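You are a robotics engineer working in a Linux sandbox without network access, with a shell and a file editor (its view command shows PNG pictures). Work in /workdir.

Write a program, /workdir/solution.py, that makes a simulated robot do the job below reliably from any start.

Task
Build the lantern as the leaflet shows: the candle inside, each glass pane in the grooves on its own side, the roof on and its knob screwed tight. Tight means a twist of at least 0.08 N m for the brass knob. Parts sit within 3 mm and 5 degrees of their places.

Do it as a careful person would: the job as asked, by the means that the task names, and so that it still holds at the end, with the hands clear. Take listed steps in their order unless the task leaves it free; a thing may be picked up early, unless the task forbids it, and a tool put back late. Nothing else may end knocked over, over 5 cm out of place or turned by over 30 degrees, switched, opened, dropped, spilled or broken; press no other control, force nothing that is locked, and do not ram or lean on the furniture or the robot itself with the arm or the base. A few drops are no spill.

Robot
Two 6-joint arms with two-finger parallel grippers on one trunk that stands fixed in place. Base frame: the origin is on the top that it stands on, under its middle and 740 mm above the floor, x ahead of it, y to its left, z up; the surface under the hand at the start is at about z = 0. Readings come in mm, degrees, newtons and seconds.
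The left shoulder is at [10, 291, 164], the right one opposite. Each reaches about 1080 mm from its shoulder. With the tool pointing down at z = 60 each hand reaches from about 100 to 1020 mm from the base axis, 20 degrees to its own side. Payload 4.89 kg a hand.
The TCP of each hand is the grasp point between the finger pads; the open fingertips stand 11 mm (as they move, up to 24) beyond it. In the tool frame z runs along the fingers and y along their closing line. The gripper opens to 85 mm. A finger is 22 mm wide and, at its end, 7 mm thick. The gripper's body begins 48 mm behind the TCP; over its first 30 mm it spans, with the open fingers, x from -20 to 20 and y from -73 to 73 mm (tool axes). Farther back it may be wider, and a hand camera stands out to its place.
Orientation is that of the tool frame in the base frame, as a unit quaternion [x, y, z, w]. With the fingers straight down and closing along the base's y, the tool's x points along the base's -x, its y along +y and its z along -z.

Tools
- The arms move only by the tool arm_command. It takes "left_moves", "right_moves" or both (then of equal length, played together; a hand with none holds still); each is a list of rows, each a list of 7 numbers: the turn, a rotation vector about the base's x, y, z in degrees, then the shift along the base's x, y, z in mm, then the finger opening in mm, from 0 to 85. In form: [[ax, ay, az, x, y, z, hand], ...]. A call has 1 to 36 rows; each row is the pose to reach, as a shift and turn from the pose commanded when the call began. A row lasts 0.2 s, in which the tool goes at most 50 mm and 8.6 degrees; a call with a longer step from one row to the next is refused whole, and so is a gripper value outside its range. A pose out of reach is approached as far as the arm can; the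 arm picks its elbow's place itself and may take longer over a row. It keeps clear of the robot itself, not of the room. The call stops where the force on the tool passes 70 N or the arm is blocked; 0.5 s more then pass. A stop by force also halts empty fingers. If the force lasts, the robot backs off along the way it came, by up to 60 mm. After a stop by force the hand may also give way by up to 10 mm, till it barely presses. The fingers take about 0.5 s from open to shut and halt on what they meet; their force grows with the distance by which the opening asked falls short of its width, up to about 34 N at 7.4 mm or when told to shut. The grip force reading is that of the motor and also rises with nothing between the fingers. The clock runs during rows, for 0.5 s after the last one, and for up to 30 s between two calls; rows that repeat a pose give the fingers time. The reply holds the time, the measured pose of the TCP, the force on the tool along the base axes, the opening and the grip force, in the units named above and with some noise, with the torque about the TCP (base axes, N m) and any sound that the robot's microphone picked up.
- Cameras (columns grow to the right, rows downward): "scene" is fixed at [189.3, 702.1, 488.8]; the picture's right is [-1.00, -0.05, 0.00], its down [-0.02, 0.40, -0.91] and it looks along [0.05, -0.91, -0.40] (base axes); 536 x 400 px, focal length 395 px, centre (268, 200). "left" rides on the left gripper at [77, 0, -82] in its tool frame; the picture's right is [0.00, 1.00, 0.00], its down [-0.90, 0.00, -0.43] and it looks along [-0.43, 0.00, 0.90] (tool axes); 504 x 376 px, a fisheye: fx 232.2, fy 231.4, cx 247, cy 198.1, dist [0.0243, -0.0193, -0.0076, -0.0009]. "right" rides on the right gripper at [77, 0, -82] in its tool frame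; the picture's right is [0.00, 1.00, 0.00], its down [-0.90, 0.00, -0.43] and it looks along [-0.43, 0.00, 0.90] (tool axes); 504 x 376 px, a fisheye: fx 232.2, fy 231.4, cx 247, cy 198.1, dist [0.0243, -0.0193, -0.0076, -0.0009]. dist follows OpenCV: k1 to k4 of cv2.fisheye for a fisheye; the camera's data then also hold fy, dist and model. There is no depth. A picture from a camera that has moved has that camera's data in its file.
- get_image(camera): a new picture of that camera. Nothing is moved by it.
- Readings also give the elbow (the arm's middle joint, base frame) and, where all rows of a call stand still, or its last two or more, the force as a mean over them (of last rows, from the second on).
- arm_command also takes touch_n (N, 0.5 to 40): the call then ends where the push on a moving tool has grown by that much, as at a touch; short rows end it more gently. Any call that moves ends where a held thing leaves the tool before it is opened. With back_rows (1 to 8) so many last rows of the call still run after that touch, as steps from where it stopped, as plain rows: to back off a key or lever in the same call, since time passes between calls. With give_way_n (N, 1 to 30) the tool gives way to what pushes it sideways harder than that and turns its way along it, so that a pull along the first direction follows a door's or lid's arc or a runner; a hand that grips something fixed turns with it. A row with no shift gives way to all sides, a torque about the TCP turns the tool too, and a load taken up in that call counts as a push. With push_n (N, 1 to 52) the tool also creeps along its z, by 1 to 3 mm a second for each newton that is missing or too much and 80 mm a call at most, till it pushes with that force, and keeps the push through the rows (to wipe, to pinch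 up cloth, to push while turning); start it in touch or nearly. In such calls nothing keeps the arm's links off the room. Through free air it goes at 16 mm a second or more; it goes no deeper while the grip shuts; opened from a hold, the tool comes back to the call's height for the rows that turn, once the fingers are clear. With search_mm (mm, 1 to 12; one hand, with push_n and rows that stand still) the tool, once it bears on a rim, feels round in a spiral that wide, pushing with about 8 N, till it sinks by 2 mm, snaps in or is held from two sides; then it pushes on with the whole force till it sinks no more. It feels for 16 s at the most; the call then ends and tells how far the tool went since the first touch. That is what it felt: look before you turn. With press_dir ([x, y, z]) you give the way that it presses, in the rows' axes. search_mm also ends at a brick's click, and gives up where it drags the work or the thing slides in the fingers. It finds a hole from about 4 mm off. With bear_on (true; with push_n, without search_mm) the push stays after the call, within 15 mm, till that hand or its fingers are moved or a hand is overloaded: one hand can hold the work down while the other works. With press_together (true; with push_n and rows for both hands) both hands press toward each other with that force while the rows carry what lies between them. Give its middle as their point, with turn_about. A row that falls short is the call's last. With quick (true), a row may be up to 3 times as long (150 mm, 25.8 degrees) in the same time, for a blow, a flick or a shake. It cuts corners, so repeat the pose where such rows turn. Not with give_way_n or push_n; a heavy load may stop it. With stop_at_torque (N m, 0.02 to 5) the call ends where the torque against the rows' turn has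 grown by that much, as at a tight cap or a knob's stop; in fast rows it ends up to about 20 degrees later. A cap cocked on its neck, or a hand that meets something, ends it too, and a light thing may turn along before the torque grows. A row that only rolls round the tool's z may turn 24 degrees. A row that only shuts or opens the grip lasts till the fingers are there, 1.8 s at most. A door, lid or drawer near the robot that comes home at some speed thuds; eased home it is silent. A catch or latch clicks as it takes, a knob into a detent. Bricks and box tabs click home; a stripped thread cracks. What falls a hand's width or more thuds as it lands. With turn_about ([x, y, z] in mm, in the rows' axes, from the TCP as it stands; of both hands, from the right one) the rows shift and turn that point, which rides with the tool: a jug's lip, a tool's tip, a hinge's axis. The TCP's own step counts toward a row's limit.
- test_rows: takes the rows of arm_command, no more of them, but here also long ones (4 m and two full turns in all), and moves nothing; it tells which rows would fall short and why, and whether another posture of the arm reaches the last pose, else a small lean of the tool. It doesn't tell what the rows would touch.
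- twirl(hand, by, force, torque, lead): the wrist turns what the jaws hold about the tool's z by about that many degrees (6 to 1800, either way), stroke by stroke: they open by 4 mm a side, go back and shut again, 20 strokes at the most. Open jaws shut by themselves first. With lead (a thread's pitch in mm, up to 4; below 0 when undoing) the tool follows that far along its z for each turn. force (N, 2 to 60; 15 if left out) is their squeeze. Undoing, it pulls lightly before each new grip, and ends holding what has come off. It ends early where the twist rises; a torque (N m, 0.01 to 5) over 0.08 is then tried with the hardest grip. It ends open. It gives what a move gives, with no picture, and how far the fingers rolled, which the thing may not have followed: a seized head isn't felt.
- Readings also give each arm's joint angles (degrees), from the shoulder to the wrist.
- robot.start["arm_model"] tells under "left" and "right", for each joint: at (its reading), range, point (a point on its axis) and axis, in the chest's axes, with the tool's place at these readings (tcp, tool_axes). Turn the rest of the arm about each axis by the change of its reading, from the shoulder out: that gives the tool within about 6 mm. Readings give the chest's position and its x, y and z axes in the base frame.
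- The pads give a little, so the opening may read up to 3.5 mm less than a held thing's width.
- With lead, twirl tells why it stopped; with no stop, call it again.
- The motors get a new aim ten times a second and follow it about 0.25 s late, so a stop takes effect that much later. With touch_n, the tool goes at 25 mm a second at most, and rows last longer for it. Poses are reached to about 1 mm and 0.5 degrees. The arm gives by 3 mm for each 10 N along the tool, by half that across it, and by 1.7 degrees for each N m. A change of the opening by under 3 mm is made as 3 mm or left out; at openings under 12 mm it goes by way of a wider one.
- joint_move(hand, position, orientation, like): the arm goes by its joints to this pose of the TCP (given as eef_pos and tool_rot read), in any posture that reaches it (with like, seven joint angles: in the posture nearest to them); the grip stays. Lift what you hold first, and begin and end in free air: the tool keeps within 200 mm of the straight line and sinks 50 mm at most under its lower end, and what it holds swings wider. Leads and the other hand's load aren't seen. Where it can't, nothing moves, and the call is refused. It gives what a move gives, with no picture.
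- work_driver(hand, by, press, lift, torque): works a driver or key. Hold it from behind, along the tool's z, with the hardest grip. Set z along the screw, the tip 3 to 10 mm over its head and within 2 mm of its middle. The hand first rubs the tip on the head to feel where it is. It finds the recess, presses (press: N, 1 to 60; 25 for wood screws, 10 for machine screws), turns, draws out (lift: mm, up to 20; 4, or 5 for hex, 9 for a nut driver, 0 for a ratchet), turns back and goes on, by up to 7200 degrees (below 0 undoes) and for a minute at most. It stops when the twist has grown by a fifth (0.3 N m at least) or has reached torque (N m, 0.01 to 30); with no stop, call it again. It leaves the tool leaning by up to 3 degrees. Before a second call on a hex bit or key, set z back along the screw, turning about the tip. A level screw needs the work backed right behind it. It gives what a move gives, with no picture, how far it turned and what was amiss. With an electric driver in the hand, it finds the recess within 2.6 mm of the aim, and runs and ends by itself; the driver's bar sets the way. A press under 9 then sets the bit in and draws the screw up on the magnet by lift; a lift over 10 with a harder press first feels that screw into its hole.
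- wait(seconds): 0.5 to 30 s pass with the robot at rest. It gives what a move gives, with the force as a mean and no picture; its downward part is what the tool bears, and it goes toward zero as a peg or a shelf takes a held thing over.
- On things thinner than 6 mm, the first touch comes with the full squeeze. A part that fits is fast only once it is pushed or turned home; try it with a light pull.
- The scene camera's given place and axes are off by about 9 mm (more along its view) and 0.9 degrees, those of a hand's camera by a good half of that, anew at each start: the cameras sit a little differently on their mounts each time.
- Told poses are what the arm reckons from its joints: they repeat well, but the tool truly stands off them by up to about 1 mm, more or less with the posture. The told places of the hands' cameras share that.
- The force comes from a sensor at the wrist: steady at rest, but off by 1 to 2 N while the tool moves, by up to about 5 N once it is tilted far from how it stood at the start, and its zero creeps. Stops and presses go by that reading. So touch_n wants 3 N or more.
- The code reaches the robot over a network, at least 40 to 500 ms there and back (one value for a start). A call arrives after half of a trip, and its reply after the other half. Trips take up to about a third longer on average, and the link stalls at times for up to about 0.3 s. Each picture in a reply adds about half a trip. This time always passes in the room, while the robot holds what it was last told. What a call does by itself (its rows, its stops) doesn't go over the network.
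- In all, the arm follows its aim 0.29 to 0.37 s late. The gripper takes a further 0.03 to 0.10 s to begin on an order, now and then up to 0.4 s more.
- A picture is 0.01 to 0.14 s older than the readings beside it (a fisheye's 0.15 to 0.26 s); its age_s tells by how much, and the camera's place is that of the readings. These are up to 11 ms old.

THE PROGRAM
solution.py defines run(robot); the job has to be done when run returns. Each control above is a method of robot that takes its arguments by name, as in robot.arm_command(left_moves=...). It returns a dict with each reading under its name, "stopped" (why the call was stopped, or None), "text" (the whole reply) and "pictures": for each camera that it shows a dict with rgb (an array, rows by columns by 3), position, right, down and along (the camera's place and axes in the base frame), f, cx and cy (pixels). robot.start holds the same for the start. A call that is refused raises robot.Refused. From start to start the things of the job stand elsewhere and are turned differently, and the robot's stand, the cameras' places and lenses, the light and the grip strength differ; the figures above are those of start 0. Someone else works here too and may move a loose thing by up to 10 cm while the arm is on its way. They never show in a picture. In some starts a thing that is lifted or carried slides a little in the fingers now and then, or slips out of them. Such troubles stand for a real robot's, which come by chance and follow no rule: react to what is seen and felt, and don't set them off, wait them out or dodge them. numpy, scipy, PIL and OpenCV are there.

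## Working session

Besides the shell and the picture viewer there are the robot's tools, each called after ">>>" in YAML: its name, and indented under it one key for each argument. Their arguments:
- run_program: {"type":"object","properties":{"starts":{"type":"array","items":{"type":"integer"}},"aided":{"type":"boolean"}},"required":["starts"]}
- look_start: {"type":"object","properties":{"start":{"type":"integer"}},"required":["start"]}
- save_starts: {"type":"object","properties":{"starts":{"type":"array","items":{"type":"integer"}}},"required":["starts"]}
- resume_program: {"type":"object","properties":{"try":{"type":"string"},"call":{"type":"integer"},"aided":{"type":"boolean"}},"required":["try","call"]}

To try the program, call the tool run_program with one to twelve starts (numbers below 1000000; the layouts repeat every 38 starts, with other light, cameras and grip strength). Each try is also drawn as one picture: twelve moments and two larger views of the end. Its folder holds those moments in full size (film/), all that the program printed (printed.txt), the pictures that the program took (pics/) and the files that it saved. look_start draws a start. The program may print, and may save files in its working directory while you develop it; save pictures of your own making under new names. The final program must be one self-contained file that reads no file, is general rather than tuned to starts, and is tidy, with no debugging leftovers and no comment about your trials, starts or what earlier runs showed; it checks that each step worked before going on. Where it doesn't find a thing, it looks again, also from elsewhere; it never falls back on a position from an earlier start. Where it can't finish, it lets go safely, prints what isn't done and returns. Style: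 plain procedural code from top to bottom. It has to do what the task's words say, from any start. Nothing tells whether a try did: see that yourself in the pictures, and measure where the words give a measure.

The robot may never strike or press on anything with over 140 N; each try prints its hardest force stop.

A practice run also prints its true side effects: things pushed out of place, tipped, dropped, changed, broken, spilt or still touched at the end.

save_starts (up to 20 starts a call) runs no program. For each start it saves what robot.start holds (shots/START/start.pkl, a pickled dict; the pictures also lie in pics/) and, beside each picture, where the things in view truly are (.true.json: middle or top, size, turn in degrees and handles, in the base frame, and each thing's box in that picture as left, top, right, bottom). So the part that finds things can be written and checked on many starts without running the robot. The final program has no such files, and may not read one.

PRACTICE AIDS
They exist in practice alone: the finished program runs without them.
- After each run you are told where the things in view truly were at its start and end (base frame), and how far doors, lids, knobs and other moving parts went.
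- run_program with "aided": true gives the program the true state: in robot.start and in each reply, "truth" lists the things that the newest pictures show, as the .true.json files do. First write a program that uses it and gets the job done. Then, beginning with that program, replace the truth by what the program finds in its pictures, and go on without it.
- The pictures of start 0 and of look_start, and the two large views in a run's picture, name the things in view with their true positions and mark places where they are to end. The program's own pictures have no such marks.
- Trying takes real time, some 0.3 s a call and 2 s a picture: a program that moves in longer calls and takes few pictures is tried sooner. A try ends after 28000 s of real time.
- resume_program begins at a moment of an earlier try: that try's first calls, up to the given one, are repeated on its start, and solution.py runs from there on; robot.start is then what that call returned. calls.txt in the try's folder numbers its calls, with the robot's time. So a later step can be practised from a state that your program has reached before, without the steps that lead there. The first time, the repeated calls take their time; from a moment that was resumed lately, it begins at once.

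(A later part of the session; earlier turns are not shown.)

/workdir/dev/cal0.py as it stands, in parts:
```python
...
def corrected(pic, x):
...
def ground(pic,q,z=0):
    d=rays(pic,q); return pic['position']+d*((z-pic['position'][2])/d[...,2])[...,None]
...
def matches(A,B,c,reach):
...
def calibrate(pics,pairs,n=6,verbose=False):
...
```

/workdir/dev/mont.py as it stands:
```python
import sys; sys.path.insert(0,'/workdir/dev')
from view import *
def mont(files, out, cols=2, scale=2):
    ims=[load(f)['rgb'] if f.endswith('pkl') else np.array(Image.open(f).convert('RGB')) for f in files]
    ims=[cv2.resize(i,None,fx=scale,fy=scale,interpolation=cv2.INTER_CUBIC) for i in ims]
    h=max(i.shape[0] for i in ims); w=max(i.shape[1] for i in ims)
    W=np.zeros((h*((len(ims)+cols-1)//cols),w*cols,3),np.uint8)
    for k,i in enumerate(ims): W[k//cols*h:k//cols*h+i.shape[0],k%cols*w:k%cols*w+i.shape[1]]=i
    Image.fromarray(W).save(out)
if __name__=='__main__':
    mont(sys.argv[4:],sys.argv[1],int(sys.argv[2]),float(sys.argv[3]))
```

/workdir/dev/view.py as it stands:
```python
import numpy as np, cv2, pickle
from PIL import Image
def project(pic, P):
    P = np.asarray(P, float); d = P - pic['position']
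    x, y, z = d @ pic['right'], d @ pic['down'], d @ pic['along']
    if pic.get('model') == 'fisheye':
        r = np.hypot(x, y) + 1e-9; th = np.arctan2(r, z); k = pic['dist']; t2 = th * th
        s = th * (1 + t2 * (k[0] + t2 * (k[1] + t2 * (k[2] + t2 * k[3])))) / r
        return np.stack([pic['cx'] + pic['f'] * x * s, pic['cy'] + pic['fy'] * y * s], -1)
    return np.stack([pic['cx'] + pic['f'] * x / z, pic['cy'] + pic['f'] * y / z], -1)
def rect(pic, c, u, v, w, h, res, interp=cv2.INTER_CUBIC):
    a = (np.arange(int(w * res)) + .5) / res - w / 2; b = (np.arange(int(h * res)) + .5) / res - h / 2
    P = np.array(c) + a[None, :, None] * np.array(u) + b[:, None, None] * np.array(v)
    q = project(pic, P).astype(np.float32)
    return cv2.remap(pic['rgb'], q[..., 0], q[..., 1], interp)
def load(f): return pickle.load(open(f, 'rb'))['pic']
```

```bash
cd /workdir; cat > dev/cal2.py <<'EOF'
import sys; sys.path.insert(0,'/workdir/dev')
from cal0 import *
np.set_printoptions(suppress=True,linewidth=200)
data=pickle.load(open('/workdir/tmp/caldata.pkl','rb'))
def cor(p,x,pp):
    q=corrected(p,x[:10])
    R=Rot.from_rotvec(pp[3:]+[x[10],x[11],0],degrees=True).as_matrix()
    tcp=p['position']+np.stack([p['right'],p['down'],p['along']],1)@[0,34,107]
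    q['position']=tcp+R@(q['position']-tcp)+pp[:3]
    for k in ('right','down','along'): q[k]=R@q[k]
    return q
for s,h,pics,M,x0 in data:
    def resid(x,free,perview):
        y=np.zeros(12); y[free]=x[:len(free)]
        pp=x[len(free):].reshape(-1,6) if perview else np.zeros((10,6))
        cp=[cor(p,y,a) for p,a in zip(pics,pp)]
        r=np.concatenate([(ground(cp[i],m[:,0])-ground(cp[j],m[:,1]))[:,:2] for i,j,m in M]).ravel()
        r=0.3*np.sign(r)*np.sqrt(np.log1p((r/0.3)**2))
        return np.r_[r,(x[len(free):].reshape(-1,6)*[1,1,1,10,10,10]).ravel()]
    print(s,h)
    for free,pv in (([0,1,2,3,4,5,10,11],0),(range(12),0),([0,1,2,3,4,5,10,11],1),(range(12),1)):
        free=list(free); x=np.r_[np.r_[x0,np.zeros(2)][free],np.zeros(60*pv)]
        o=least_squares(resid,x,args=(free,pv),max_nfev=25)
        e=np.linalg.norm(o.fun[:len(o.fun)-60*pv].reshape(-1,2),axis=1)
        print('  ',np.round(o.x[:len(free)],2),round(np.median(e),3))
    if s==10: print(np.round(o.x[12:].reshape(-1,6),2))
EOF
python3 dev/cal2.py
```

```text
0 left
   [-1.75  3.15  0.89 -0.42  0.21  0.35 -0.17 -0.09] 0.297
   [-1.67  2.58 -0.73 -0.49  0.39  0.35  0.58  0.76 -0.15 -0.37 -0.16 -0.09] 0.283
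   [-1.6   3.05  1.39 -0.42  0.18  0.35 -0.12 -0.04] 0.261
   [-1.63  2.51 -0.55 -0.53  0.33  0.35  0.65  0.58  0.   -0.38 -0.12 -0.01] 0.249
0 right
   [ 1.81 -0.01  3.4  -0.24 -0.37  0.1  -0.17 -0.02] 0.291
   [ 2.06 -0.43  2.1  -0.34 -0.19  0.12  0.47  0.87  0.06 -0.31 -0.16 -0.01] 0.283
   [ 1.73 -0.08  3.87 -0.23 -0.36  0.11 -0.14 -0.04] 0.225
   [ 1.88 -0.53  2.1  -0.34 -0.25  0.14  0.6   0.59  0.05 -0.34 -0.13 -0.01] 0.21
3 left
   [ 2.14  0.07  3.63  0.26  0.84 -0.27 -0.19 -0.08] 0.29
   [ 2.15 -0.49  2.17  0.14  0.96 -0.27  0.52  0.49  0.02 -0.34 -0.18 -0.08] 0.279
   [ 2.21 -0.14  4.02  0.23  0.82 -0.21 -0.17 -0.01] 0.215
   [ 2.15 -0.67  1.99  0.12  0.92 -0.22  0.7   0.36  0.02 -0.39 -0.18  0.01] 0.201
3 right
   [-1.41  2.03  9.34  0.18 -0.03 -0.21 -0.18 -0.12] 0.348
   [-1.26  1.34  7.13  0.12  0.19 -0.17  0.78  0.99 -0.31 -0.45 -0.17 -0.1 ] 0.34
   [-1.46  2.01  9.93  0.21 -0.03 -0.18 -0.16 -0.09] 0.282
   [-1.39  1.41  8.34  0.13  0.13 -0.15  0.56  0.69 -0.2  -0.39 -0.17 -0.08] 0.278
10 left
   [ 1.84 -3.01  3.1   0.05  0.13 -0.09 -0.05 -0.09] 0.258
   [ 1.83 -3.7   1.48 -0.12  0.27 -0.08  0.6   0.56  0.1  -0.41 -0.05 -0.07] 0.234
   [ 1.79 -3.24  3.54  0.04  0.13 -0.04 -0.04  0.01] 0.179
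   [ 1.81 -3.81  1.65 -0.08  0.25 -0.03  0.64  0.48 -0.03 -0.37 -0.04  0.02] 0.168
[[ 0.23 -0.    0.08 -0.02  0.01  0.  ]
 [ 0.12  0.01 -0.   -0.02  0.01 -0.04]
 [ 0.12 -0.22  0.06  0.01 -0.01 -0.07]
 [ 0.1   0.14 -0.02  0.02 -0.02  0.07]
 [ 0.11  0.18 -0.04 -0.01  0.01  0.05]
 [ 0.04 -0.    0.03 -0.    0.01 -0.04]
 [-0.1  -0.13 -0.03  0.03 -0.03  0.  ]
 [ 0.03  0.03 -0.06  0.02  0.03  0.02]
 [-0.15  0.22  0.01  0.    0.01  0.01]
 [-0.5  -0.22 -0.02 -0.01 -0.01 -0.02]]
10 right
   [ 0.72  0.87  3.66 -0.1   0.33 -0.16 -0.08  0.01] 0.245
   [ 0.75  0.34  2.34 -0.19  0.5  -0.14  0.48  0.69 -0.06 -0.33 -0.08  0.02] 0.236
   [ 0.65  0.65  4.03 -0.12  0.34 -0.22  0.01  0.01] 0.186
   [ 0.65  0.13  2.4  -0.21  0.46 -0.18  0.54  0.48 -0.07 -0.34  0.    0.03] 0.177
[[ 0.19  0.18 -0.26 -0.02 -0.02  0.01]
 [ 0.02  0.05  0.03  0.02 -0.02  0.05]
 [ 0.1  -0.08 -0.11  0.01  0.01 -0.05]
 [-0.06  0.13 -0.12 -0.    0.01  0.04]
 [ 0.06  0.1   0.05  0.    0.01  0.03]
 [-0.02 -0.05  0.07  0.01  0.01 -0.05]
 [ 0.02 -0.   -0.08 -0.02 -0.03 -0.  ]
 [ 0.02 -0.21  0.26 -0.01  0.01 -0.01]
 [-0.1  -0.17  0.23  0.    0.01  0.01]
 [-0.23  0.07 -0.06  0.    0.01 -0.02]]
13 left
   [ 1.96  2.38  4.45  0.23 -0.3   0.02 -0.01 -0.11] 0.281
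   [ 1.99  1.59  2.17  0.11 -0.2   0.02  0.83  0.41 -0.16 -0.52 -0.   -0.12] 0.266
   [ 1.81  2.18  5.07  0.22 -0.27  0.03  0.02 -0.05] 0.221
   [ 1.87  1.59  2.94  0.13 -0.16  0.04  0.71  0.46 -0.15 -0.42  0.04 -0.05] 0.212
13 right
   [ 2.95  0.22  1.74 -0.36  0.1   0.23  0.   -0.1 ] 0.223
   [ 2.98 -0.49 -0.44 -0.51  0.17  0.25  0.77  0.29  0.05 -0.48 -0.   -0.1 ] 0.2
   [ 2.85  0.12  2.13 -0.36  0.11  0.21  0.04 -0.02] 0.144
   [ 2.92 -0.39  0.33 -0.48  0.21  0.24  0.6   0.43  0.06 -0.36  0.03 -0.02] 0.128
```

```bash
cd /workdir; cat > dev/cal3.py <<'EOF'
import sys; sys.path.insert(0,'/workdir/dev')
from cal0 import *
np.set_printoptions(suppress=True,linewidth=200)
data=pickle.load(open('/workdir/tmp/caldata.pkl','rb'))
def cor(p,x,pp):
    q=corrected(p,x[:10]); q['dist']=q['dist']+[0,x[12]/100,0,0]
    R=Rot.from_rotvec(pp[3:]+[x[10],x[11],0],degrees=True).as_matrix()
    tcp=p['position']+np.stack([p['right'],p['down'],p['along']],1)@[0,34,107]
    q['position']=tcp+R@(q['position']-tcp)+pp[:3]
    for k in ('right','down','along'): q[k]=R@q[k]
    return q
for s,h,pics,M,x0 in data:
    pics=pics+[load(f'/workdir/runs/006_start{s}/{h}_s0.pkl')]
    cp=[corrected(p,x0) for p in pics]
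    M=M+[(i,10,matches(cp[i],cp[10],(cp[i]['position']+cp[10]['position'])/2,4)) for i in range(7)]
    def resid(x,free,perview):
        y=np.zeros(13); y[free]=x[:len(free)]
        pp=x[len(free):].reshape(-1,6) if perview else np.zeros((11,6))
        cp=[cor(p,y,a) for p,a in zip(pics,pp)]
        r=np.concatenate([(ground(cp[i],m[:,0])-ground(cp[j],m[:,1]))[:,:2] for i,j,m in M]).ravel()
        r=0.3*np.sign(r)*np.sqrt(np.log1p((r/0.3)**2))
        return np.r_[r,(x[len(free):].reshape(-1,6)*[1,1,1,10,10,10]).ravel()]
    print(s,h)
    for free,pv in (([0,1,2,3,4,5,10,11],1),(range(12),1),(range(13),1)):
        free=list(free); x=np.r_[np.r_[x0,np.zeros(3)][free],np.zeros(66*pv)]
        o=least_squares(resid,x,args=(free,pv),max_nfev=25)
        e=np.linalg.norm(o.fun[:len(o.fun)-66*pv].reshape(-1,2),axis=1)
        print('  ',np.round(o.x[:len(free)],2),round(np.median(e),3), np.round(o.x[-6:],2))
EOF
python3 dev/cal3.py
```

```text
0 left
   [-1.59  2.95  1.52 -0.44  0.18  0.35 -0.12 -0.04] 0.276 [-0.08  0.16  0.22  0.03 -0.07 -0.01]
   [-1.62  2.32 -0.51 -0.56  0.33  0.36  0.71  0.56  0.   -0.42 -0.13  0.  ] 0.262 [-0.44  0.12  0.8   0.03 -0.04 -0.  ]
   [-1.62  2.32 -0.51 -0.56  0.33  0.36  0.71  0.56  0.   -0.42 -0.13  0.   -0.  ] 0.262 [-0.44  0.12  0.8   0.03 -0.04 -0.  ]
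0 right
   [ 1.76 -0.13  3.97 -0.24 -0.37  0.11 -0.12 -0.06] 0.236 [-0.04  0.1  -0.17  0.   -0.04 -0.03]
   [ 1.93 -0.54  2.38 -0.35 -0.24  0.14  0.56  0.63  0.12 -0.31 -0.11 -0.  ] 0.218 [-0.26  0.19  0.33 -0.01 -0.02 -0.03]
   [ 1.94 -0.55  2.44 -0.35 -0.24  0.14  0.55  0.63  0.11 -0.37 -0.11 -0.    0.05] 0.218 [-0.27  0.2   0.32 -0.01 -0.02 -0.03]
3 left
   [ 2.19 -0.22  4.17  0.22  0.84 -0.21 -0.15 -0.02] 0.227 [ 0.01  0.    0.07  0.11 -0.06  0.04]
   [ 2.18 -0.72  2.34  0.11  0.95 -0.21  0.67  0.45  0.06 -0.37 -0.16  0.02] 0.212 [-0.28  0.1   0.56  0.09 -0.04  0.03]
   [ 2.18 -0.74  2.39  0.11  0.95 -0.21  0.66  0.46  0.04 -0.43 -0.16  0.02  0.06] 0.213 [-0.3   0.1   0.55  0.09 -0.04  0.02]
3 right
   [-1.43  2.03 10.02  0.21 -0.04 -0.18 -0.14 -0.1 ] 0.3 [ 0.35  0.1  -0.17 -0.04  0.01 -0.01]
   [-1.35  1.42  8.43  0.13  0.13 -0.16  0.59  0.73 -0.16 -0.37 -0.14 -0.07] 0.293 [-0.01  0.2   0.32 -0.05  0.03 -0.01]
   [-1.35  1.44  8.37  0.13  0.13 -0.16  0.59  0.73 -0.16 -0.31 -0.14 -0.08 -0.06] 0.294 [-0.01  0.19  0.34 -0.05  0.03 -0.01]
10 left
   [ 1.78 -3.23  3.69  0.03  0.15 -0.05 -0.01 -0.01] 0.193 [ 0.55  0.17  0.05  0.13 -0.06  0.02]
   [ 1.84 -3.86  1.83 -0.09  0.28 -0.03  0.67  0.57 -0.   -0.38 -0.02  0.03] 0.18 [ 0.18  0.3   0.58  0.11 -0.05  0.02]
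   [ 1.85 -3.89  1.94 -0.09  0.28 -0.03  0.66  0.58 -0.03 -0.49 -0.02  0.03  0.1 ] 0.178 [ 0.15  0.29  0.54  0.11 -0.05  0.02]
10 right
   [ 0.67  0.56  4.25 -0.12  0.34 -0.23  0.04 -0.01] 0.207 [-0.23 -0.02 -0.16 -0.08 -0.09  0.  ]
   [ 0.65 -0.01  2.54 -0.23  0.47 -0.19  0.59  0.54 -0.06 -0.36  0.02  0.03] 0.193 [-0.47  0.07  0.35 -0.09 -0.05 -0.  ]
   [ 0.66 -0.02  2.55 -0.23  0.47 -0.19  0.59  0.54 -0.07 -0.4   0.02  0.03  0.04] 0.194 [-0.49  0.07  0.34 -0.09 -0.05 -0.  ]
13 left
   [ 1.79  2.14  5.16  0.22 -0.27  0.04  0.03 -0.07] 0.235 [-0.16 -0.21 -0.25  0.07 -0.02  0.01]
   [ 1.85  1.53  3.18  0.13 -0.15  0.06  0.7   0.5  -0.13 -0.41  0.04 -0.05] 0.225 [-0.56 -0.32  0.38  0.08  0.    0.01]
   [ 1.86  1.51  3.27  0.12 -0.15  0.06  0.68  0.53 -0.14 -0.49  0.04 -0.05  0.08] 0.224 [-0.58 -0.32  0.34  0.09 -0.    0.01]
13 right
   [ 2.82  0.07  2.34 -0.36  0.11  0.21  0.05 -0.05] 0.162 [ 0.04 -0.44  0.13 -0.04 -0.08 -0.  ]
   [ 2.89 -0.46  0.53 -0.49  0.23  0.24  0.63  0.52  0.07 -0.36  0.05 -0.02] 0.144 [-0.21 -0.37  0.67 -0.04 -0.04 -0.  ]
   [ 2.89 -0.46  0.53 -0.49  0.23  0.24  0.63  0.52  0.06 -0.37  0.05 -0.02  0.01] 0.144 [-0.22 -0.37  0.67 -0.04 -0.04 -0.  ]
```

```bash
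cd /workdir; cat > dev/geo.py <<'EOF'
import sys; sys.path.insert(0,'/workdir/dev')
from cal0 import *
np.set_printoptions(suppress=True,linewidth=200)
names=['post0_top','post1_top','post2_top','post3_top','post_tcp','base_far','base_top','base_side0','base_side1','base_side2','base_side3','roof_far','roof_top','roof_tcp','knob_tcp','candle_tcp']
P={n:load(f'/workdir/runs/005_start4/{n}.pkl') for n in names}
L=np.r_[np.zeros(6),0.62,0.55,0,-0.38]
P={n:corrected(p,L) for n,p in P.items()}
pics=list(P.values())
pairs=[(0,1),(0,3),(0,4),(0,5),(5,6),(5,7),(5,8),(5,9),(5,10),(0,7),(0,15),(5,11),(11,12),(3,14),(6,7),(6,9),(6,10)]
x,k,e=calibrate(pics,pairs,6,True); print(x,k,e)
P={n:corrected(p,x) for n,p in P.items()}
pickle.dump(P,open('/workdir/tmp/P4.pkl','wb'))
def uv(a): a=np.radians(a); return np.array([np.cos(a),np.sin(a),0]),np.array([np.sin(a),-np.cos(a),0])
def grid(im,res,step):
    im=im.copy(); h,w=im.shape[:2]
    for k in range(-20,21):
        x=int(w/2+k*step*res); y=int(h/2+k*step*res)
        c=(255,0,255) if k==0 else (0,0,255)
        if 0<=x<w: im[::4,x]=c
        if 0<=y<h: im[y,::4]=c
    return im
a=grid(rect(P['base_far'],[184,-25,22],*uv(136),140,140,5),5,15)
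b=grid(rect(P['base_top'],[184,-25,22],*uv(136),140,140,5),5,15)
T=[(391,-66,83),(385,-114,173),(379,-162,83),(374,-209,173)]
c=[grid(rect(P[f'post{i}_top'],[t[0],t[1],136],*uv(t[2]),25,25,14),14,4) for i,t in enumerate(T)]
Image.fromarray(np.vstack([np.hstack([a,b]),np.hstack(c)])).save('/workdir/tmp/a.png')
EOF
python3 dev/geo.py
```

```text
    0 1 212 [0.09 0.04] [0.12 0.14]
    0 3 213 [0.09 0.02] [0.11 0.19]
    0 4 116 [ 0.11 -0.21] [0.12 0.17]
    0 5 89 [0.37 0.21] [0.21 0.12]
    5 6 88 [-0.1 -0.4] [0.24 0.35]
    5 7 106 [-0.04 -0.37] [0.24 0.1 ]
    5 8 67 [-0.08 -0.55] [0.16 0.17]
    5 9 35 [-0.13 -0.24] [0.23 0.18]
    5 10 78 [-0.02  0.08] [0.19 0.28]
    0 7 46 [-0.09 -0.07] [0.21 0.16]
    0 15 71 [ 0.32 -0.61] [0.16 0.24]
    5 11 87 [-0.23  0.56] [0.18 0.23]
    11 12 147 [ 0.13 -0.33] [0.2  0.36]
    3 14 80 [0.13 0.17] [0.12 0.2 ]
    6 7 62 [0.1  0.32] [0.17 0.12]
    6 9 26 [-0.16 -0.09] [0.08 0.15]
    6 10 52 [0.31 0.3 ] [0.12 0.18]
[ -3.33188566   2.83681953 -10.64712491  -0.38171814  -0.07518766   0.15324015] 1575 0.398695789055426
```

View /workdir/tmp/a.png

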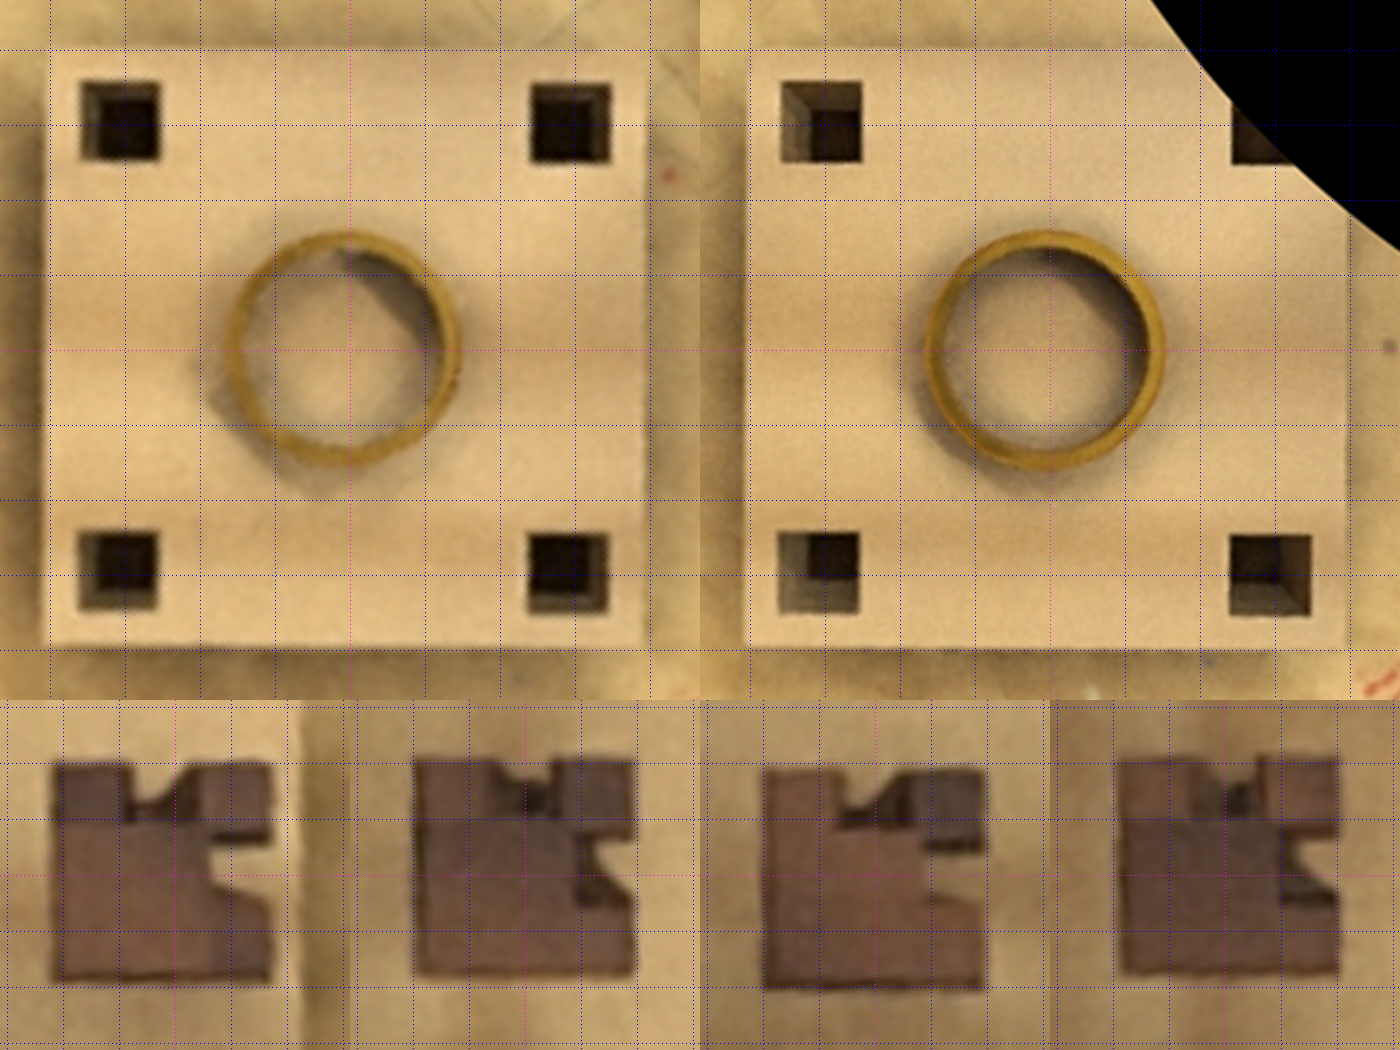

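```bash
cd /workdir; cat > dev/geo2.py <<'EOF'
import sys; sys.path.insert(0,'/workdir/dev')
from cal0 import *
P=pickle.load(open('/workdir/tmp/P4.pkl','rb'))
print(pickle.load(open('/workdir/runs/005_start4/roof_top.pkl','rb'))['reply'].keys())
def uv(a): a=np.radians(a); return np.array([np.cos(a),np.sin(a),0]),np.array([np.sin(a),-np.cos(a),0])
def grid(im,res,step):
    im=im.copy(); h,w=im.shape[:2]
    for k in range(-20,21):
        x=int(w/2+k*step*res); y=int(h/2+k*step*res)
        c=(255,0,255) if k==0 else (0,0,255)
        if 0<=x<w: im[::4,x]=c
        if 0<=y<h: im[y,::4]=c
    return im
def side(pic,c,w,res):
    d=np.array(c)-pic['position']; d[2]=0; d/=np.linalg.norm(d)
    return grid(rect(pic,c,np.cross(d,[0,0,1]),[0,0,-1],w,w,res),res,5)
a=[grid(rect(P['roof_top'],[147,-232,8],*uv(-154),140,140,2.5),2.5,10),
   grid(rect(P['roof_top'],[147,-232,54],*uv(-154),50,50,7),7,5),
   grid(rect(P['knob_tcp'],[340,-294,17],*uv(0),50,50,7),7,5),
   grid(rect(P['candle_tcp'],[436,36,17],*uv(0),50,50,7),7,5)]
b=[side(P['base_side3'],[147,-232,35],70,5),side(P['base_side1'],[147,-232,35],70,5),side(P['base_top'],[340,-294,15],50,7),side(P['post3_top'],[436,36,15],50,7)]
Image.fromarray(np.vstack([np.hstack(a),np.hstack(b)])).save('/workdir/tmp/a.png')
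EOF
python3 dev/geo2.py; cd runs/005_start4; python3 ../../dev/mont.py ../../tmp/b.png 2 1.5 pane0_tcp.pkl pane1_tcp.pkl pane2_top.pkl pane3_top.pkl
```

```text
dict_keys(['stopped', 'text', 'taken', 'truth'])
```

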